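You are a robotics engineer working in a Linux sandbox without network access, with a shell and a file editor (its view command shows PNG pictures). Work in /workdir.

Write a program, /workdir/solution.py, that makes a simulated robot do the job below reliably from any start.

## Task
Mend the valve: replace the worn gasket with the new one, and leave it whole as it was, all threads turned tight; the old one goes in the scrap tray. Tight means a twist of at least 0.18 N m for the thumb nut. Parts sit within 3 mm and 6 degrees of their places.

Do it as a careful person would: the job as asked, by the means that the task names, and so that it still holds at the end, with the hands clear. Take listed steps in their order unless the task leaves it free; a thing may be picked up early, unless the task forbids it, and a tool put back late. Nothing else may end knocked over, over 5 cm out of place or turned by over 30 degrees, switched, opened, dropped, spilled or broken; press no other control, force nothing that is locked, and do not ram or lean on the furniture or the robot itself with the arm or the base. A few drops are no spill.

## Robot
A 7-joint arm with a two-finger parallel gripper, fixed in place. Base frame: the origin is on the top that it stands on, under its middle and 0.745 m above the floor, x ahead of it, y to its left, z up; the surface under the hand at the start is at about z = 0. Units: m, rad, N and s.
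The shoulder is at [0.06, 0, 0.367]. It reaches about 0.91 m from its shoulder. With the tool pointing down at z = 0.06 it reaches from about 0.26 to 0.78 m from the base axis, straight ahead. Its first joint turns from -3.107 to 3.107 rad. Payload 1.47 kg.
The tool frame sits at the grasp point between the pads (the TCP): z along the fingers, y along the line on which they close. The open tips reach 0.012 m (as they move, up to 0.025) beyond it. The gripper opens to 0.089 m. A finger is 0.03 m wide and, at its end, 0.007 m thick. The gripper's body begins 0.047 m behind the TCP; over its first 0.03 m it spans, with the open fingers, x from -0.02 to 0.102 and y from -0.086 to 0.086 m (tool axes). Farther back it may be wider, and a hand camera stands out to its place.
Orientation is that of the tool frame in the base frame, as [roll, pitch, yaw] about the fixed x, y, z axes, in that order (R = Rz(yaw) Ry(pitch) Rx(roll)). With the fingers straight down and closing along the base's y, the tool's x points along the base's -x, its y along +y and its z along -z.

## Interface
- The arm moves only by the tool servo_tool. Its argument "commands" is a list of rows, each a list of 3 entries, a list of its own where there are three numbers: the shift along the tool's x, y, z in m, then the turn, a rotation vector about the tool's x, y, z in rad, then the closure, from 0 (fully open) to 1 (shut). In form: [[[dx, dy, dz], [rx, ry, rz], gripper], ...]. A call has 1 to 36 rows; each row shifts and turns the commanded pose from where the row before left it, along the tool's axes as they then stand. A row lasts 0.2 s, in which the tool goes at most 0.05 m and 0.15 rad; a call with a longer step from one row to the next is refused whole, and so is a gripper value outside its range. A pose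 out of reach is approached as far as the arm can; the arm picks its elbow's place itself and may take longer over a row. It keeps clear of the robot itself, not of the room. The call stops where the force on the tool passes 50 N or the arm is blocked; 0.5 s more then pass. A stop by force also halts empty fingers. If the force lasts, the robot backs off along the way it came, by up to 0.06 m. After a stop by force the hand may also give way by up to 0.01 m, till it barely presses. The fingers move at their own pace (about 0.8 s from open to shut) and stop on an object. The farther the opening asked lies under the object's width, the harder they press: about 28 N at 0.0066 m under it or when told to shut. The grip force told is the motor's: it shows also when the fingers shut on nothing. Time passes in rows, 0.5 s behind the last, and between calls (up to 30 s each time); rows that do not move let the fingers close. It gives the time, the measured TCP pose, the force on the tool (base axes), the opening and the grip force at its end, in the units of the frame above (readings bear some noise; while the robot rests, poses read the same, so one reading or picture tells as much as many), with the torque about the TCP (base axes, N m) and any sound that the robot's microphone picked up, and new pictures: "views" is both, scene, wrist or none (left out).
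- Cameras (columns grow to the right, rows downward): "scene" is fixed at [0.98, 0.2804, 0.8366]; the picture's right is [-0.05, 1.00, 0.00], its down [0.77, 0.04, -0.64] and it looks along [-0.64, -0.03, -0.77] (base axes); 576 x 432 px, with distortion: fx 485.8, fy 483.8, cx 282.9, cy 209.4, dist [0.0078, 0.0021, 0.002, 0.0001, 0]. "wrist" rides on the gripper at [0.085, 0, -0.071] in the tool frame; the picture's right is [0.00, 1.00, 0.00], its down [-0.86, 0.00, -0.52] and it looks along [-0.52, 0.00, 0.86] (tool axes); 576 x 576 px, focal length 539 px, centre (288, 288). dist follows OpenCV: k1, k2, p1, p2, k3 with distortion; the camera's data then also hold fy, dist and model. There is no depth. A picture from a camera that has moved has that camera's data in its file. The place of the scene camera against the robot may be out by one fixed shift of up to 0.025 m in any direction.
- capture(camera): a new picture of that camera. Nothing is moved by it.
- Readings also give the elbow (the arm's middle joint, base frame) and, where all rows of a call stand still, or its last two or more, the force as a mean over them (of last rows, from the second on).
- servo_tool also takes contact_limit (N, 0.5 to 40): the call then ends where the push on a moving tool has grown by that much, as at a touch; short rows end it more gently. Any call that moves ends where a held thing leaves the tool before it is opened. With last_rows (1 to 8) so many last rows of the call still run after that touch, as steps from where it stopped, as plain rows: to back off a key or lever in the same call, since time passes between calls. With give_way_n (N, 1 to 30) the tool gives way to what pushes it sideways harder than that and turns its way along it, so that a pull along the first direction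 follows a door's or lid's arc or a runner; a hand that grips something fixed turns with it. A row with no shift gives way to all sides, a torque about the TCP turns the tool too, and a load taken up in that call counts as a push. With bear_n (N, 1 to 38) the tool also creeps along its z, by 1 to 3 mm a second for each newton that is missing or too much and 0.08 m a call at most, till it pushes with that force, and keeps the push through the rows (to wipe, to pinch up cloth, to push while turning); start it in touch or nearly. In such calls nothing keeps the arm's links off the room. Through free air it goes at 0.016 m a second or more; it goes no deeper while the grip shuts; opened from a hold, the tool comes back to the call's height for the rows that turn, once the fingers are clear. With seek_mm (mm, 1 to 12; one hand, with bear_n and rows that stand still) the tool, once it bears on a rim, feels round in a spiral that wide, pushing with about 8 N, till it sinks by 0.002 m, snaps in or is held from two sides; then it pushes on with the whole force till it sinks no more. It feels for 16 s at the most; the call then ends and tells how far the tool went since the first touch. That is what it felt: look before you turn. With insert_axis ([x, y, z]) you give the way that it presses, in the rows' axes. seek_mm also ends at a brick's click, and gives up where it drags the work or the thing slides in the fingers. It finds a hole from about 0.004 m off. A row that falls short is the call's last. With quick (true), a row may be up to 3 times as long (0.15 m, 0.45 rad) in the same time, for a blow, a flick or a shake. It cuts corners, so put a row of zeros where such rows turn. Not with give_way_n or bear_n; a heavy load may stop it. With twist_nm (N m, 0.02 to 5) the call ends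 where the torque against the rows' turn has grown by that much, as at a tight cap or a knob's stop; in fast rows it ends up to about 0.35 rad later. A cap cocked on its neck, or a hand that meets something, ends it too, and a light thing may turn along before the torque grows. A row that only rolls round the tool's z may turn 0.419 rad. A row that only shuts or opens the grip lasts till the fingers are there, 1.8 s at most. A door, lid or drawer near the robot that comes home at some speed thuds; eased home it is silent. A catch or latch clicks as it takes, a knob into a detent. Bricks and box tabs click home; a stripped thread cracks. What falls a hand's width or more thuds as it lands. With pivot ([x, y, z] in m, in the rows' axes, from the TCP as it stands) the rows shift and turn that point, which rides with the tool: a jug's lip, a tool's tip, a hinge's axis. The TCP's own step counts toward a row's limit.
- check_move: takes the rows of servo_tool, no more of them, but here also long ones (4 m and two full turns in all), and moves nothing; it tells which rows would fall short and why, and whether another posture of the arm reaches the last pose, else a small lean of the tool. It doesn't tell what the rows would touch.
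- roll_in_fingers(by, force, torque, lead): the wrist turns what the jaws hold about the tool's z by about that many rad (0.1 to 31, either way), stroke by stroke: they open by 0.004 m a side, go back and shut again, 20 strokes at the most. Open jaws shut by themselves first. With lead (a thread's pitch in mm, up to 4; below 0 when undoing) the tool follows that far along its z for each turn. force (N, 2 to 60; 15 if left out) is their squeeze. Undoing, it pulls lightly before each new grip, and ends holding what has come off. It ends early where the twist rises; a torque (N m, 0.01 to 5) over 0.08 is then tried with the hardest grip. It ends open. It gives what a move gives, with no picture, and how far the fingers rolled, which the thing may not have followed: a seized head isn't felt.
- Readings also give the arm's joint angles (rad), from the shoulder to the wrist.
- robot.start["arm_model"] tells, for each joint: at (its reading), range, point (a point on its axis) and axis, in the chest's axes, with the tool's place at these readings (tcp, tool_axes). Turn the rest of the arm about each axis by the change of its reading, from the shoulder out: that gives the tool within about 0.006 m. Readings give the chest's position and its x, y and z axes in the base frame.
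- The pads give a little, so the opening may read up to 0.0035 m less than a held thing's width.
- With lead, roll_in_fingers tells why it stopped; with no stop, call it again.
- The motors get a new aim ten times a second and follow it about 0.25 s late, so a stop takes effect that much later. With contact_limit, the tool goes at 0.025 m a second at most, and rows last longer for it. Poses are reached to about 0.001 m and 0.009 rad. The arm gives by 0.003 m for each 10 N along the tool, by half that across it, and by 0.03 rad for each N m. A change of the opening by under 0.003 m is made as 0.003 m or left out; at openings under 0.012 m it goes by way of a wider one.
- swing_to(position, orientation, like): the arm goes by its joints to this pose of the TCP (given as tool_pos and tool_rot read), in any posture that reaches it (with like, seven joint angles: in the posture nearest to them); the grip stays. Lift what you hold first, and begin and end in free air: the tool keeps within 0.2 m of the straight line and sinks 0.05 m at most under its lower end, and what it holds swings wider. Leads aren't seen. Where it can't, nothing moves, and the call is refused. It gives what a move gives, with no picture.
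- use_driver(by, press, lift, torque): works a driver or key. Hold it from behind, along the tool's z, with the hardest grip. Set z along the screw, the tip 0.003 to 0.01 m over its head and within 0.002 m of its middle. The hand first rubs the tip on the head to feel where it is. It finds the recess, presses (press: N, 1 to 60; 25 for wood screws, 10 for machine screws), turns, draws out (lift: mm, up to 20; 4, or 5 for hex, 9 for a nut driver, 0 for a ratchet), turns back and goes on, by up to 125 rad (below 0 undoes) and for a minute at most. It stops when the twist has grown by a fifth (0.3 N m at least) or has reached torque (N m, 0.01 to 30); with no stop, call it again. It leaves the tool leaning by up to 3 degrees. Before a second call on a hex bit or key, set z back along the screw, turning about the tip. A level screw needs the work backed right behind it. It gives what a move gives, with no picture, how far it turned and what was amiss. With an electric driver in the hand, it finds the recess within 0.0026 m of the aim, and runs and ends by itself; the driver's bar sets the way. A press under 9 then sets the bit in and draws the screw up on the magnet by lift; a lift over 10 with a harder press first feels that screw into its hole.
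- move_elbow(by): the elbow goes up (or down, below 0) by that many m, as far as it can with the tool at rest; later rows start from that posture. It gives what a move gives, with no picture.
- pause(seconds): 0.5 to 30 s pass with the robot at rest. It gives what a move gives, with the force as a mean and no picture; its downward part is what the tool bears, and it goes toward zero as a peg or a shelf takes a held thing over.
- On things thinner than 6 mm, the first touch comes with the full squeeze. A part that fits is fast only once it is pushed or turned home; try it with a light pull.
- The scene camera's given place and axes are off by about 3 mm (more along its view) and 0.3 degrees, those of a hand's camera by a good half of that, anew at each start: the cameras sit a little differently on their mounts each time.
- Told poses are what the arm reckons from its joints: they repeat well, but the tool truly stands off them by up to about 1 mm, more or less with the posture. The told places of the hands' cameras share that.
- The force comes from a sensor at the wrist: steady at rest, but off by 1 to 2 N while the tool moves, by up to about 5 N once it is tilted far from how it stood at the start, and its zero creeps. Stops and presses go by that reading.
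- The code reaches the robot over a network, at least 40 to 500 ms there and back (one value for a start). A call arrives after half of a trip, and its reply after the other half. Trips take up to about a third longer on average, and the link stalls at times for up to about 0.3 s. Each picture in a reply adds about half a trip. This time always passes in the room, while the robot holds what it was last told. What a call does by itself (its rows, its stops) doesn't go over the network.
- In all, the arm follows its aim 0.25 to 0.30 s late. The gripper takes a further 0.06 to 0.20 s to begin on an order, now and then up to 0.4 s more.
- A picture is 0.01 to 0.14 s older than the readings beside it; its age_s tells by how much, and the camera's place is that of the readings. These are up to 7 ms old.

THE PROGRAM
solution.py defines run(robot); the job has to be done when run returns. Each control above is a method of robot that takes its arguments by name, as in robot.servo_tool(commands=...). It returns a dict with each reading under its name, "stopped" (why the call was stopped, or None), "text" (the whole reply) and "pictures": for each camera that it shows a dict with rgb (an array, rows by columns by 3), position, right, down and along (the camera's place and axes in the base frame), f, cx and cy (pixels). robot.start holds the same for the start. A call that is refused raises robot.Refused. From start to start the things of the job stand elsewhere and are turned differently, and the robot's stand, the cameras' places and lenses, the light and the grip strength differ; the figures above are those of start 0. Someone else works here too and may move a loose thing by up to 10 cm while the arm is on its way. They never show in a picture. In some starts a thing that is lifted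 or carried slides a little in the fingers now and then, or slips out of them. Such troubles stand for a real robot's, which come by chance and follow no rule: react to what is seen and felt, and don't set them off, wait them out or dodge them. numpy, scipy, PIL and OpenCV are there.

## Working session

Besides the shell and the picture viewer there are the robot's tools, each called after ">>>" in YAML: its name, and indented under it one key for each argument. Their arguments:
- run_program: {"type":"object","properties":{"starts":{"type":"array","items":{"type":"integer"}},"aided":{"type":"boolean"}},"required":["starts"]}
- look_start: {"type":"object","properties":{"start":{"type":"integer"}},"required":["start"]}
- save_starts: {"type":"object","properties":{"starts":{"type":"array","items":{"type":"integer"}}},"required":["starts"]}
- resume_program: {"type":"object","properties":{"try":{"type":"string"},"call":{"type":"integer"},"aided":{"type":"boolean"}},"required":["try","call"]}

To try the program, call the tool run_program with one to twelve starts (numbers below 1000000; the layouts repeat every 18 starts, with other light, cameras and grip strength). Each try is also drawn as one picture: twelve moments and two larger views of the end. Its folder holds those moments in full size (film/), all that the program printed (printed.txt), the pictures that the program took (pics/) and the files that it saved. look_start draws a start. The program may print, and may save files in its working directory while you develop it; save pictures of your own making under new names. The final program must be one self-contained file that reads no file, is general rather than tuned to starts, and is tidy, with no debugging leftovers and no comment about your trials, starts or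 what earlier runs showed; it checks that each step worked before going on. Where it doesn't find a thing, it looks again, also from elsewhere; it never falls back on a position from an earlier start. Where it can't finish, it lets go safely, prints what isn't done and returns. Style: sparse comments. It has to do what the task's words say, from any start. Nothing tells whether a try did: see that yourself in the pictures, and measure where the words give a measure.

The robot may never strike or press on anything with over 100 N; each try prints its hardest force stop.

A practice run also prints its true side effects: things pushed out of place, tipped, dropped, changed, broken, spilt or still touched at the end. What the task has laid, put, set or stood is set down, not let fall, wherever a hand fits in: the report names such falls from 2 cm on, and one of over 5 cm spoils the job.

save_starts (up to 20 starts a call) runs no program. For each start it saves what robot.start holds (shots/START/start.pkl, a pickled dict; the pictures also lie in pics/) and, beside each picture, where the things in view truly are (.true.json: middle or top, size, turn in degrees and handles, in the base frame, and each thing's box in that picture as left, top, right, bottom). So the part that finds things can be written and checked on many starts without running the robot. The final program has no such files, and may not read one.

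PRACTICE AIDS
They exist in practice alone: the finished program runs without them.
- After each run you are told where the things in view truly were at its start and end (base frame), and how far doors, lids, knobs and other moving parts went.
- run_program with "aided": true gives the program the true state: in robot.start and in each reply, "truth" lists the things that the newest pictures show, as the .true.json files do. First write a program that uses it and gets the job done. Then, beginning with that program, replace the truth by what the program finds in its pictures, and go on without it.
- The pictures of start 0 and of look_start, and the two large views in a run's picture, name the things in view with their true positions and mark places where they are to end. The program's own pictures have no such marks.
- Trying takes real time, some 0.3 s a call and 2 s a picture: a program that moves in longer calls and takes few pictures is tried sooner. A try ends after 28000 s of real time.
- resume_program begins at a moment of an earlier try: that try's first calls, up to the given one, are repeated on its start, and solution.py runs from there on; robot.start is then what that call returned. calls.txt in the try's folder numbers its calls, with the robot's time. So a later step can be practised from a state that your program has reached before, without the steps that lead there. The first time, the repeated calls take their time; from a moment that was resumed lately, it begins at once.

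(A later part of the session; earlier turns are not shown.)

View /workdir/pics/m.png

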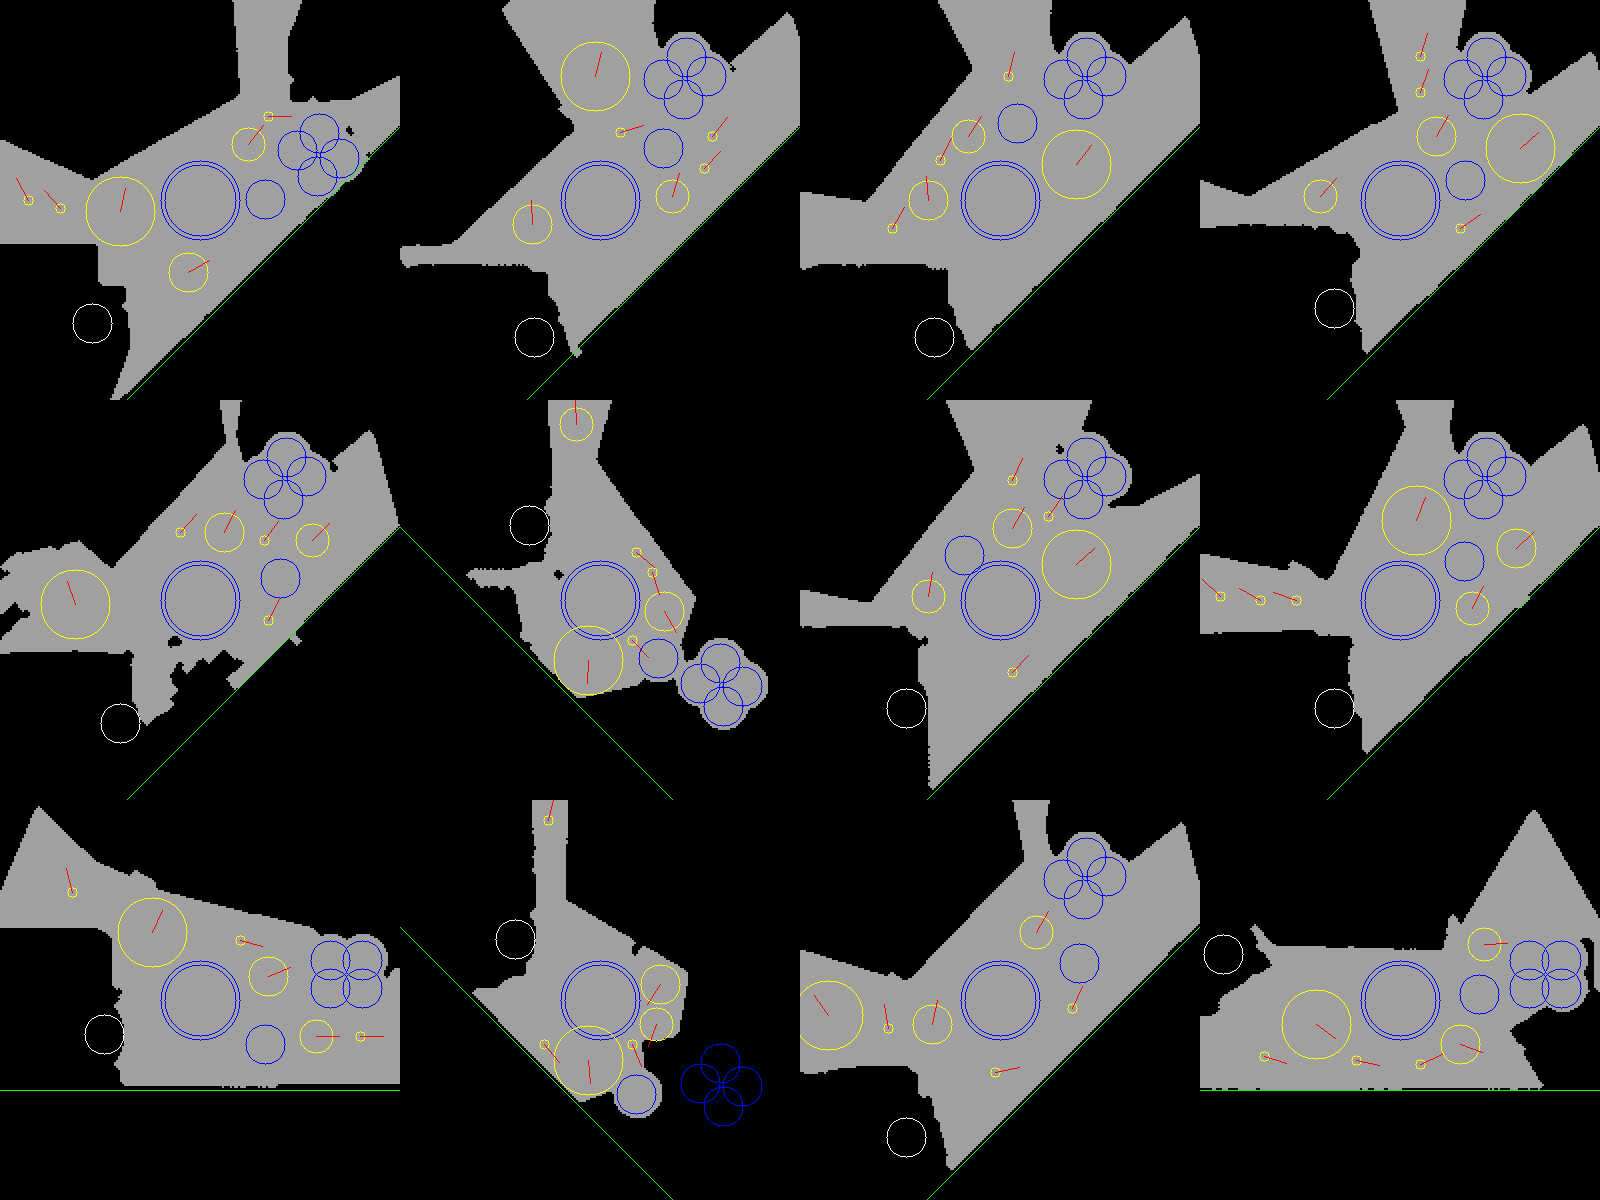

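View /workdir/pics/n.png

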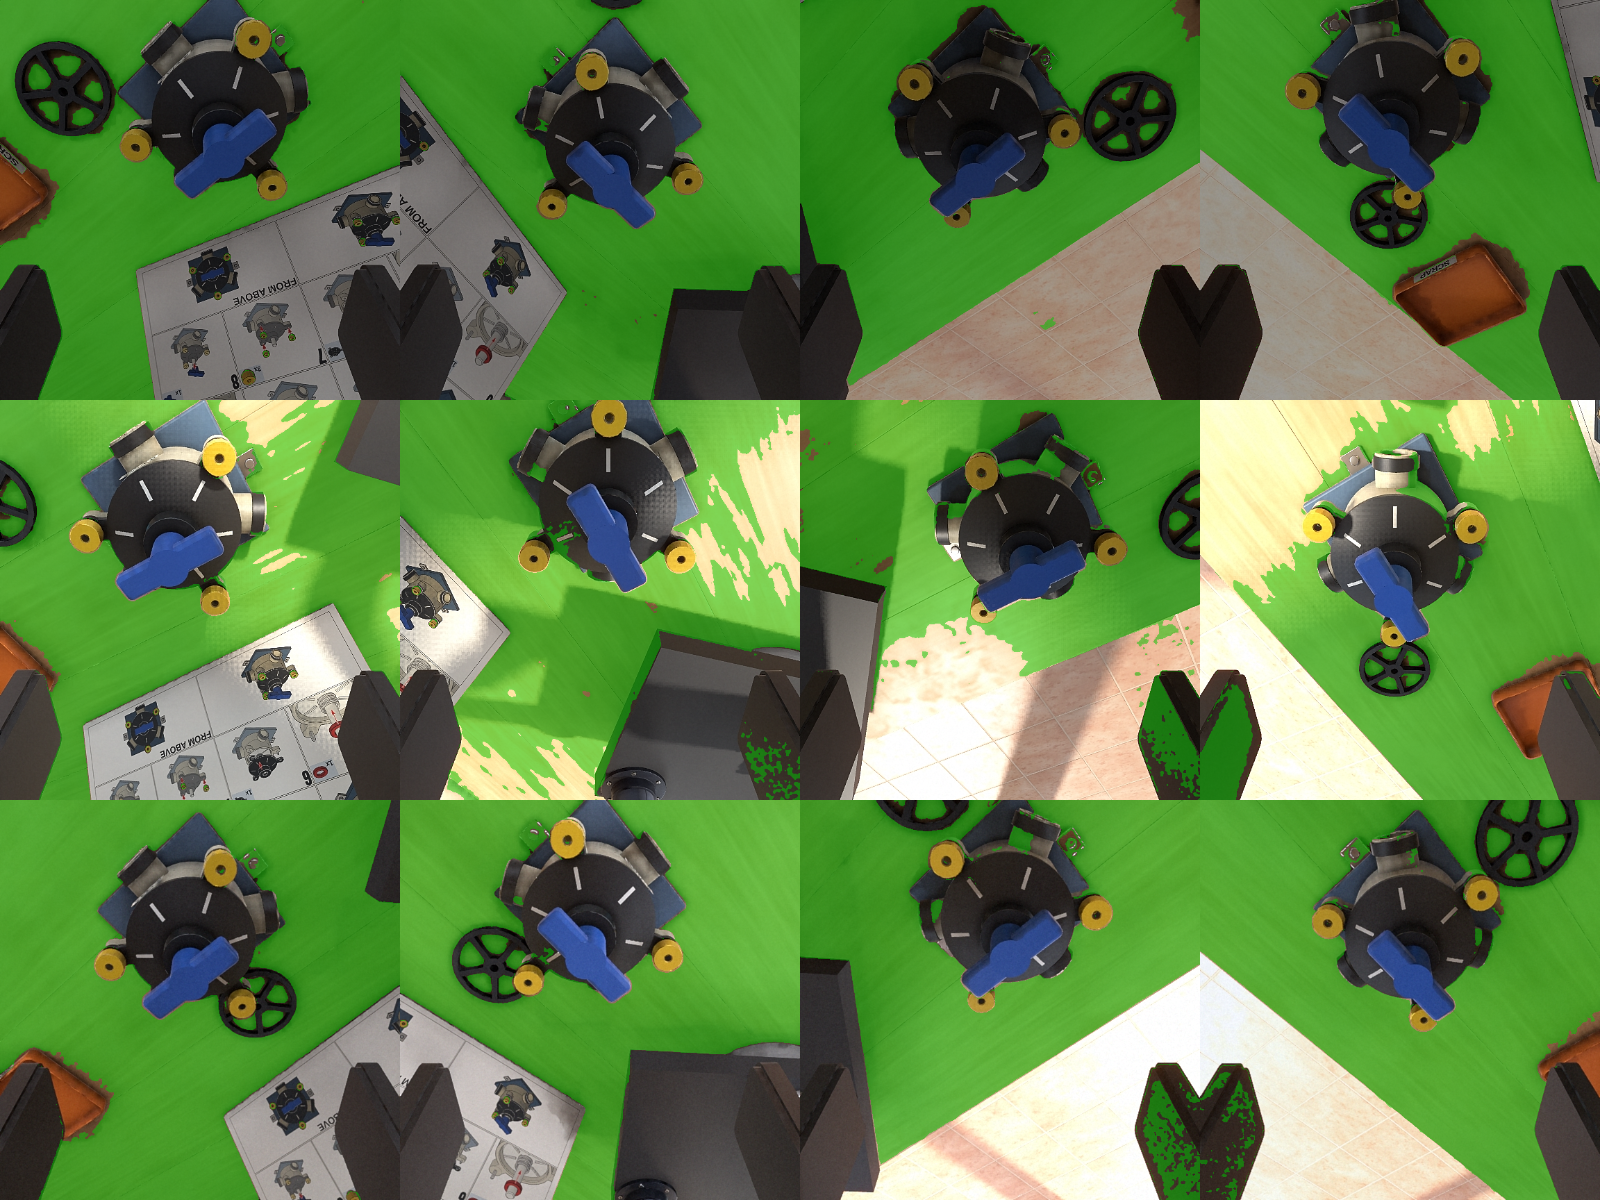

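```bash
cd /workdir && ls -la . src runs | head -100
```

```text
.:
total 96
drwxr-xr-x  7 agent agent  4096 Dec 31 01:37 .
drwxr-xr-x 22 root  root   4096 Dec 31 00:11 ..
-rw-r--r--  1 agent agent 12939 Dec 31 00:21 all.txt
-rw-r--r--  1 agent agent  1879 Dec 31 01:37 dev.py
-rw-r--r--  1 agent agent   902 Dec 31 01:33 kin.py
-rw-r--r--  1 agent agent  3834 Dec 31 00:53 lib.py
-rw-r--r--  1 agent agent   432 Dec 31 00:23 mont.py
drwxr-xr-x  2 agent agent  4096 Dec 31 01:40 pics
drwxr-xr-x 34 agent agent  4096 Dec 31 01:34 runs
drwxr-xr-x 20 agent agent  4096 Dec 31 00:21 shots
-rw-r--r--  1 agent agent 20570 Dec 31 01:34 solution.py
drwxr-xr-x  2 agent agent  4096 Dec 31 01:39 src
drwxr-xr-x  3 agent agent  4096 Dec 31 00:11 start0
-rw-r--r--  1 agent agent  1117 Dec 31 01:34 t1.py
-rw-r--r--  1 agent agent  1683 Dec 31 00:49 viz.py

runs:
total 136
drwxr-xr-x 34 agent agent 4096 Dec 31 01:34 .
drwxr-xr-x  7 agent agent 4096 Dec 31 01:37 ..
drwxr-xr-x  4 agent agent 4096 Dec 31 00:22 002_start15
drwxr-xr-x  4 agent agent 4096 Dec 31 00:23 003_start8
drwxr-xr-x  4 agent agent 4096 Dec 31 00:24 004_start15
drwxr-xr-x  4 agent agent 4096 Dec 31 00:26 005_start15
drwxr-xr-x  4 agent agent 4096 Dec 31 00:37 006_start15
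drwxr-xr-x  4 agent agent 4096 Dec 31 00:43 007_start15
drwxr-xr-x  4 agent agent 4096 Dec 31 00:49 008_start15
drwxr-xr-x  4 agent agent 4096 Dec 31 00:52 009_start15
drwxr-xr-x  4 agent agent 4096 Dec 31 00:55 010_start15
drwxr-xr-x  4 agent agent 4096 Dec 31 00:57 011_start15
drwxr-xr-x  4 agent agent 4096 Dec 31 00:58 012_start15
drwxr-xr-x  4 agent agent 4096 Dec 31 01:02 013_start15
drwxr-xr-x  4 agent agent 4096 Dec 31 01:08 014_start15
drwxr-xr-x  4 agent agent 4096 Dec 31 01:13 015_start15
drwxr-xr-x  4 agent agent 4096 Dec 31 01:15 016_start15
drwxr-xr-x  4 agent agent 4096 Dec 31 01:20 017_start0
drwxr-xr-x  4 agent agent 4096 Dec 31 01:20 017_start1
drwxr-xr-x  4 agent agent 4096 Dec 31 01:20 017_start10
drwxr-xr-x  4 agent agent 4096 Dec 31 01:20 017_start11
drwxr-xr-x  4 agent agent 4096 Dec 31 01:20 017_start2
drwxr-xr-x  4 agent agent 4096 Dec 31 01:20 017_start3
drwxr-xr-x  4 agent agent 4096 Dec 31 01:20 017_start4
drwxr-xr-x  4 agent agent 4096 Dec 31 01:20 017_start5
drwxr-xr-x  4 agent agent 4096 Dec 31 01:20 017_start6
drwxr-xr-x  4 agent agent 4096 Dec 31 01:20 017_start7
drwxr-xr-x  4 agent agent 4096 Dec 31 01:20 017_start8
drwxr-xr-x  4 agent agent 4096 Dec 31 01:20 017_start9
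drwxr-xr-x  4 agent agent 4096 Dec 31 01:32 018_start15
drwxr-xr-x  4 agent agent 4096 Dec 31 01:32 018_start5
drwxr-xr-x  4 agent agent 4096 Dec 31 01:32 018_start8
drwxr-xr-x  4 agent agent 4096 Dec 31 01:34 019_start5
drwxr-xr-x  4 agent agent 4096 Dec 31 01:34 019_start8

src:
total 52
drwxr-xr-x 2 agent agent 4096 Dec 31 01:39 .
drwxr-xr-x 7 agent agent 4096 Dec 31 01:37 ..
-rw-r--r-- 1 agent agent 1823 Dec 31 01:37 a_base.py
-rw-r--r-- 1 agent agent 3977 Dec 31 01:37 b_look.py
-rw-r--r-- 1 agent agent 9193 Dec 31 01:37 c_fit.py
-rw-r--r-- 1 agent agent   63 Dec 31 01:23 c_parts.py
-rw-r--r-- 1 agent agent 6333 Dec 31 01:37 d_parts.py
-rw-r--r-- 1 agent agent 3150 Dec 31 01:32 e_arm.py
-rw-r--r-- 1 agent agent 4754 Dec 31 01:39 f_bench.py
```

```bash
cd /workdir && cat src/a_base.py src/b_look.py src/c_fit.py
```

```text
"""Replaces the gasket of a six-way valve."""
from collections import namedtuple
from functools import cached_property
from itertools import combinations, product

import cv2
import numpy as np
from scipy import ndimage
from scipy.optimize import least_squares
from scipy.spatial.transform import Rotation

PI = np.pi
UP = np.array([0.0, 0.0, 1.0])
SHOULDER = np.array([0.06, 0.0, 0.0])
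FULL_OPEN = 0.0888
LENS = np.array([0.085, 0.0, -0.071])
LENS_AXIS = np.array([-0.517, 0.0, 0.856])


class Stuck(Exception):
    """A step cannot be finished."""


def wrap(angle, period=2 * PI):
    return (angle + period / 2) % period - period / 2


def polar(radius, angle, z=0.0):
    return np.stack(np.broadcast_arrays(radius * np.cos(angle), radius * np.sin(angle), z), -1)


def frame(pos=(0, 0, 0), turn=(0, 0, 0)):
    T = np.eye(4)
    T[:3, :3] = Rotation.from_rotvec(turn).as_matrix()
    T[:3, 3] = pos
    return T


def level(pos, yaw=0.0):
    return frame(pos, (0, 0, yaw))


def hand_at(pos, yaw, tilt=0.0):
    """Fingers down, the camera's side towards yaw; tilt swings the tips to that side."""
    return level(pos, yaw) @ frame(turn=(PI, 0, 0)) @ frame(turn=(0, tilt, 0))


def raised(T, dz):
    return frame(dz * UP) @ T


def inv(T):
    return np.linalg.inv(T)


def apply(T, points):
    return points @ T[:3, :3].T + T[:3, 3]


def turn_of(T):
    return Rotation.from_matrix(T[:3, :3]).as_rotvec()


def yaw_of(T):
    return np.arctan2(T[1, 0] - T[0, 1], T[0, 0] + T[1, 1])


def heading_of(T):
    return np.arctan2(T[0, 1], -T[1, 1])


def lean_of(T):
    return np.arccos(np.clip(T[2, 2], -1, 1))


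def apart(a, b):
    return np.hypot(a[0] - b[0], a[1] - b[1])


def tip_reach(opening):
    return np.interp(opening, [0.026, 0.036, 0.045, 0.06, FULL_OPEN], [0.025, 0.0245, 0.0235, 0.021, 0.0125])




# Boxes round a finger: half width, inner and outer face from the pad, end from the tip.
FINGER = [(0.0155, -0.0002, 0.0085, 0.0), (0.011, 0.005, 0.015, -0.017), (0.014, 0.005, 0.032, -0.042)]


def ramp(value, low, high):
    return np.clip((value - low) / (high - low), 0, 1)


def blobs(mask, least):
    count, _, stats, middles = cv2.connectedComponentsWithStats(mask.astype(np.uint8))
    return [middles[k] for k in np.argsort(-stats[:, 4]) if k and stats[k, 4] >= least]


def sample(image, uv):
    uv = uv.astype(np.float32)
    return cv2.remap(image, uv[..., 0], uv[..., 1], cv2.INTER_LINEAR, borderMode=cv2.BORDER_REPLICATE)


class Picture:
    def __init__(self, data, hand=None, opening=None):
        self.rgb = np.asarray(data['rgb'], np.uint8)
        self.told = np.eye(4)
        self.told[:3] = np.array([data['right'], data['down'], data['along'], data['position']]).T
        self.eye = self.told
        self.focal = np.array([data['f'], data.get('fy', data['f'])])
        self.centre = np.array([data['cx'], data['cy']])
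        self.size = np.array(self.rgb.shape[1::-1])
        self.hand, self.opening = hand, opening
        self.balance = np.ones(3, np.float32)
        self.colours = {}
        if np.any(data.get('dist', 0)):
            K = np.array([[self.focal[0], 0, self.centre[0]], [0, self.focal[1], self.centre[1]], [0, 0, 1]])
            self.rgb = cv2.undistort(self.rgb, K, np.array(data['dist'], float))
        self.smooth = cv2.GaussianBlur(self.rgb.astype(np.float32), (0, 0), 0.8)

    def project(self, points):
        q = (points - self.eye[:3, 3]) @ self.eye[:3, :3]
        return q[..., :2] / np.maximum(q[..., 2:], 1e-3) * self.focal + self.centre - 0.5

    def rays(self, uv):
        flat = (np.asarray(uv) + 0.5 - self.centre) / self.focal
        return flat @ self.eye[:3, :2].T + self.eye[:3, 2]

    def unproject(self, uv, z):
        ray = self.rays(uv)
        return self.eye[:3, 3] + ray * (z - self.eye[2, 3]) / np.minimum(ray[..., 2:], -1e-3)

    def pixel(self, image, uv, default=0):
        ij = np.rint(uv).astype(int)
        inside = np.all((ij >= 0) & (ij < self.size), -1)
        ij[~inside] = 0
        return np.where(inside, image[ij[..., 1], ij[..., 0]], default)

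    def read(self, image, points, default=0):
        return self.pixel(image, self.project(points), default)

    @cached_property
    def clear(self):
        """The pixels that are off the border and not covered by the fingers."""
        mask = np.zeros(self.rgb.shape[:2], np.uint8)
        mask[4:-4, 4:-4] = 1
        if self.hand is not None:
            tip = tip_reach(self.opening)
            for side in (-1, 1):
                for half, near, far, end in FINGER:
                    corners = list(product((-half, half), side * (self.opening / 2 + np.array([near, far])),
                                           (tip + end, tip - 0.065)))
                    uv = self.project(apply(self.hand, np.array(corners)))
                    cv2.fillConvexPoly(mask, cv2.convexHull(np.rint(uv).astype(np.int32)), 0)
        return mask > 0

    def colour(self, name):
        if name not in self.colours:
            self.colours[name] = colour_map(name, cv2.split(self.smooth * self.balance)).astype(np.float32)
        return self.colours[name]


def excess(a, b, rgb):
    return (a - b) / (np.maximum.reduce(rgb) + 12)


def colour_map(name, rgb):
    """Rises by about 1 from other things to a thing of that colour."""
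    r, g, b = rgb
    if name == 'yellow':
        return ramp(excess(np.minimum(r, g), b, rgb), 0.33, 0.48)
    if name == 'blue':
        return ramp(excess(b, np.maximum(r, g), rgb), 0.25, 0.4)
    if name == 'dark':
        return -np.log(r + g + b + 30) / 0.5
    if name in ('white', 'grey'):
        return np.log(b + 10) / 0.35
    warm, sunny = ramp(excess(r, g, rgb), 0.22, 0.36), ramp(excess(g, b, rgb), 0.11, 0.19)
    return warm * (sunny if name == 'orange' else 1 - sunny)


class Solid:
    """A tube (size: its radius) or a box (size: its half sides), upright in its frame."""

    def __init__(self, colour, low, high, size, hole=0.0, at=np.eye(4)):
        self.colour, self.low, self.high, self.size, self.hole, self.at = colour, low, high, size, hole, at
        self.round = np.isscalar(size)

    def moved(self, T):
        return Solid(self.colour, self.low, self.high, self.size, self.hole, T @ self.at)

    @cached_property
    def rims(self):
        if self.round:
            return [circle(r, z) for r in (self.size, self.hole) if r for z in (self.low, self.high)]
        x, y = self.size
        corners = np.array(list(product((-x, x), (-y, y), (self.low, self.high))))
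        return [segment(a, b) for a, b in combinations(corners, 2) if np.sum(a != b) == 1]

    def edges(self, eye):
        """Points on the lines that may show as edges from there, and the lines' directions."""
        lines = list(self.rims)
        x, y, _ = apply(inv(self.at), eye)
        if self.round and np.hypot(x, y) > self.size:
            for angle in np.arctan2(y, x) + np.array([-1, 1]) * np.arccos(self.size / np.hypot(x, y)):
                lines.append(segment(polar(self.size, angle, self.low), polar(self.size, angle, self.high)))
        points, along = (np.concatenate(a) for a in zip(*lines))
        return apply(self.at, points), along @ self.at[:3, :3].T

    def depth(self, eye, rays):
        start, rays = apply(inv(self.at), eye), rays @ self.at[:3, :3] + 1e-12
        spans = [np.sort((np.array([self.low, self.high]) - start[2]) / rays[:, 2:], 1).T]
        if self.round:
            spans.append(chord(start, rays, self.size))
        else:
            spans += [np.sort((np.array([-h, h]) - start[k]) / rays[:, k:k + 1], 1).T for k, h in enumerate(self.size)]
        enter, leave = np.max([s[0] for s in spans], 0), np.min([s[1] for s in spans], 0)
        if self.hole:
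            a, b = chord(start, rays, self.hole)
            enter = np.where((a < enter) & (enter < b), b, enter)
        return np.where((enter < leave) & (enter > 0), enter, np.inf)


def circle(radius, z):
    angles = np.linspace(0, 2 * PI, int(2 * PI * radius / 0.002), endpoint=False)
    return polar(radius, angles, z), polar(1.0, angles + PI / 2)


def segment(a, b):
    length = np.linalg.norm(b - a)
    share = (np.arange(int(length / 0.002) + 1) + 0.5) / (int(length / 0.002) + 1)
    return a + share[:, None] * (b - a), np.tile((b - a) / length, (len(share), 1))


def chord(start, rays, radius):
    square = np.sum(rays[:, :2] ** 2, 1)
    middle = -rays[:, :2] @ start[:2] / square
    half = np.sqrt(np.maximum(middle ** 2 - (start[:2] @ start[:2] - radius ** 2) / square, 0))
    return middle - half, middle + half


def outline(picture, solids, T):
    """The visible colour borders: points in the model's frame, outward image normals and colours."""
    eye = apply(inv(T), picture.eye[:3, 3])
    edges = [s.edges(eye) for s in solids if s.colour]
    points, along = (np.concatenate(a) for a in zip(*edges))
    own = np.repeat([s.colour for s in solids if s.colour], [len(e[0]) for e in edges])
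    uv = picture.project(apply(T, points))
    normal = (picture.project(apply(T, points + 1e-4 * along)) - uv)[:, ::-1] * [1, -1]
    normal /= np.linalg.norm(normal, axis=1, keepdims=True) + 1e-12
    distance = (apply(T, points) - picture.eye[:3, 3]) @ picture.eye[:3, 2]
    names = np.array([s.colour for s in solids] + [''])
    inside = []
    for side in (-0.3, 0.3):
        rays = picture.rays(uv + side * normal) @ T[:3, :3]
        depths = np.array([s.depth(eye, rays) for s in solids] + [distance + 1])
        inside.append((names[depths.argmin(0)] == own, depths.min(0) - distance))
    (same_a, gap_a), (same_b, gap_b) = inside
    keep = (same_a != same_b) & (np.abs(np.where(same_a, gap_a, gap_b)) < 0.004) & (np.minimum(gap_a, gap_b) > -0.004)
    keep &= picture.pixel(picture.clear, uv, False)
    return points[keep], (normal * np.where(same_a, 1, -1)[:, None])[keep], own[keep]


def colour_along(picture, colours, uv):
    """Each colour's map at that colour's rows of uv."""
    values = np.zeros(uv.shape[:-1], np.float32)
    for name in set(colours):
        values[colours == name] = sample(picture.colour(name), uv[colours == name])
    return values


def match_edges(picture, solids, T, reach):
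    """For each point of the outline, the nearby edge in the picture and how sure it is."""
    points, normal, colours = outline(picture, solids, T)
    if not len(points):
        return points, normal, normal, np.zeros(0)
    steps = np.arange(-reach - 2, reach + 2.1, 0.5)
    uv = picture.project(apply(T, points))
    lines = uv[:, None] + steps[:, None] * normal[:, None]
    shade, rgb = colour_along(picture, colours, lines), sample(picture.smooth, lines)
    sure = np.clip(shade[:, :-8] - shade[:, 8:], 0, 1)
    slope = np.linalg.norm(rgb[:, 2:] - rgb[:, :-2], axis=-1)
    best = np.argmax(np.sqrt(slope[:, 3:-3]) * sure * np.exp(-0.5 * (steps[4:-4] / reach) ** 2), 1)
    rows = np.arange(len(points))
    a, b, c = (slope[rows, best + k] for k in (2, 3, 4))
    offset = steps[best + 4] + np.clip(0.25 * (a - c) / np.minimum(a - 2 * b + c, -1e-3), -0.5, 0.5)
    return points, normal, uv + offset[:, None] * normal, sure[rows, best]


Fit = namedtuple('Fit', 'quality pose')


def shifted(guess, about, change):
    return about @ frame(change[:3], change[3:]) @ inv(about) @ guess


def fit(picture, solids, guess, spread, about, x):
    """Draws the outline onto the picture's edges, from x spreads away from the guess."""
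    def misses(x):
        return np.sum((picture.project(apply(shifted(guess, about, x * spread), points)) - found) * normal, 1)

    for reach in (7, 7, 5, 4, 3, 2, 2):
        points, normal, found, sure = match_edges(picture, solids, shifted(guess, about, x * spread), reach)
        if sure.sum() < 8:
            return Fit(0.0, guess)
        miss = misses(x)
        J = np.stack([(misses(x + 0.01 * step) - miss) / 0.01 for step in np.eye(6)], 1)
        change = np.zeros(6)
        for tolerance in np.geomspace(reach, max(reach / 4, 0.9), 4):
            weight = sure / (1 + ((miss + J @ change) / tolerance) ** 2) ** 2 * 60 / len(sure)
            change = -np.linalg.solve(J.T * weight @ J + np.eye(6), J.T * weight @ miss + x)
        x = x + change
    return Fit(np.sum(sure * (np.abs(misses(x)) < 1.5)) / max(len(sure), 25), shifted(guess, about, x * spread))


def rate(picture, solids, guess, about, changes):
    """How well the colours agree with the outline for each small change of the guess."""
    points, normal, colours = outline(picture, solids, guess)
    if len(points) < 15:
        return np.full(len(changes), -1.0)
    some = np.linspace(0, len(points) - 1, min(len(points), 140)).astype(int)
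    local = apply(inv(about) @ guess, points[some])
    moved = np.einsum('kij,nj->nki', Rotation.from_rotvec(changes[:, 3:]).as_matrix(), local) + changes[:, :3]
    uv = picture.project(apply(about, moved))
    width = np.clip(0.0015 * picture.focal[0] / np.linalg.norm(guess[:3, 3] - picture.eye[:3, 3]), 1.5, 5)
    inner, outer = (colour_along(picture, colours[some], uv + s * normal[some, None]) for s in (-width, width))
    return np.clip(inner - outer, -0.3, 1).mean(0)


def locate(picture, solids, guesses, spread, about=None):
    """The best fit near any of the guesses, which may be off by spread along and round the axes of about."""
    spread, random, starts = np.array(spread, float), np.random.default_rng(0), []
    for guess in guesses * max(4 // len(guesses), 1):
        axes = level(guess[:3, 3]) if about is None else about
        x = random.normal(size=(500, 6)) * (spread > 0)
        score = rate(picture, solids, guess, axes, x * spread)
        starts.append((score.max(), guess, axes, x[score.argmax()]))
    starts.sort(key=lambda start: -start[0])
    return max((fit(picture, solids, guess, spread, axes, x) for _, guess, axes, x in starts[:4]),
               key=lambda found: found.quality)


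def likely_places(picture, colour, z, inner, outer, count):
    """Where on the plane at z the picture shows a ring or disc of that colour."""
    cell = 0.003
    steps = np.arange(-0.5, 0.5, cell)
    x, y = np.meshgrid(steps, steps)
    grid = picture.unproject(picture.centre, z) + np.stack([x, y, 0 * x], -1)
    uv = picture.project(grid)
    seen = picture.pixel(picture.clear, uv, False).astype(np.float32)
    shade = sample(picture.colour(colour), uv) * seen
    half = int(outer / cell) + 4
    r = cell * np.hypot(*np.mgrid[-half:half + 1, -half:half + 1])
    ring = (inner <= r) & (r <= outer)
    means = []
    for kernel in (ring, ~ring & (inner - 0.009 < r) & (r < outer + 0.009)):
        kernel = (kernel / kernel.sum()).astype(np.float32)
        share = cv2.filter2D(seen, -1, kernel)
        means.append(np.where(share > 0.55, cv2.filter2D(shade, -1, kernel) / np.maximum(share, 0.1), np.nan))
    response = np.nan_to_num(means[0] - means[1])
    peaks = (response > 0.15) & (response == ndimage.maximum_filter(response, 9))
    return grid[peaks][np.argsort(-response[peaks])[:count]]
```

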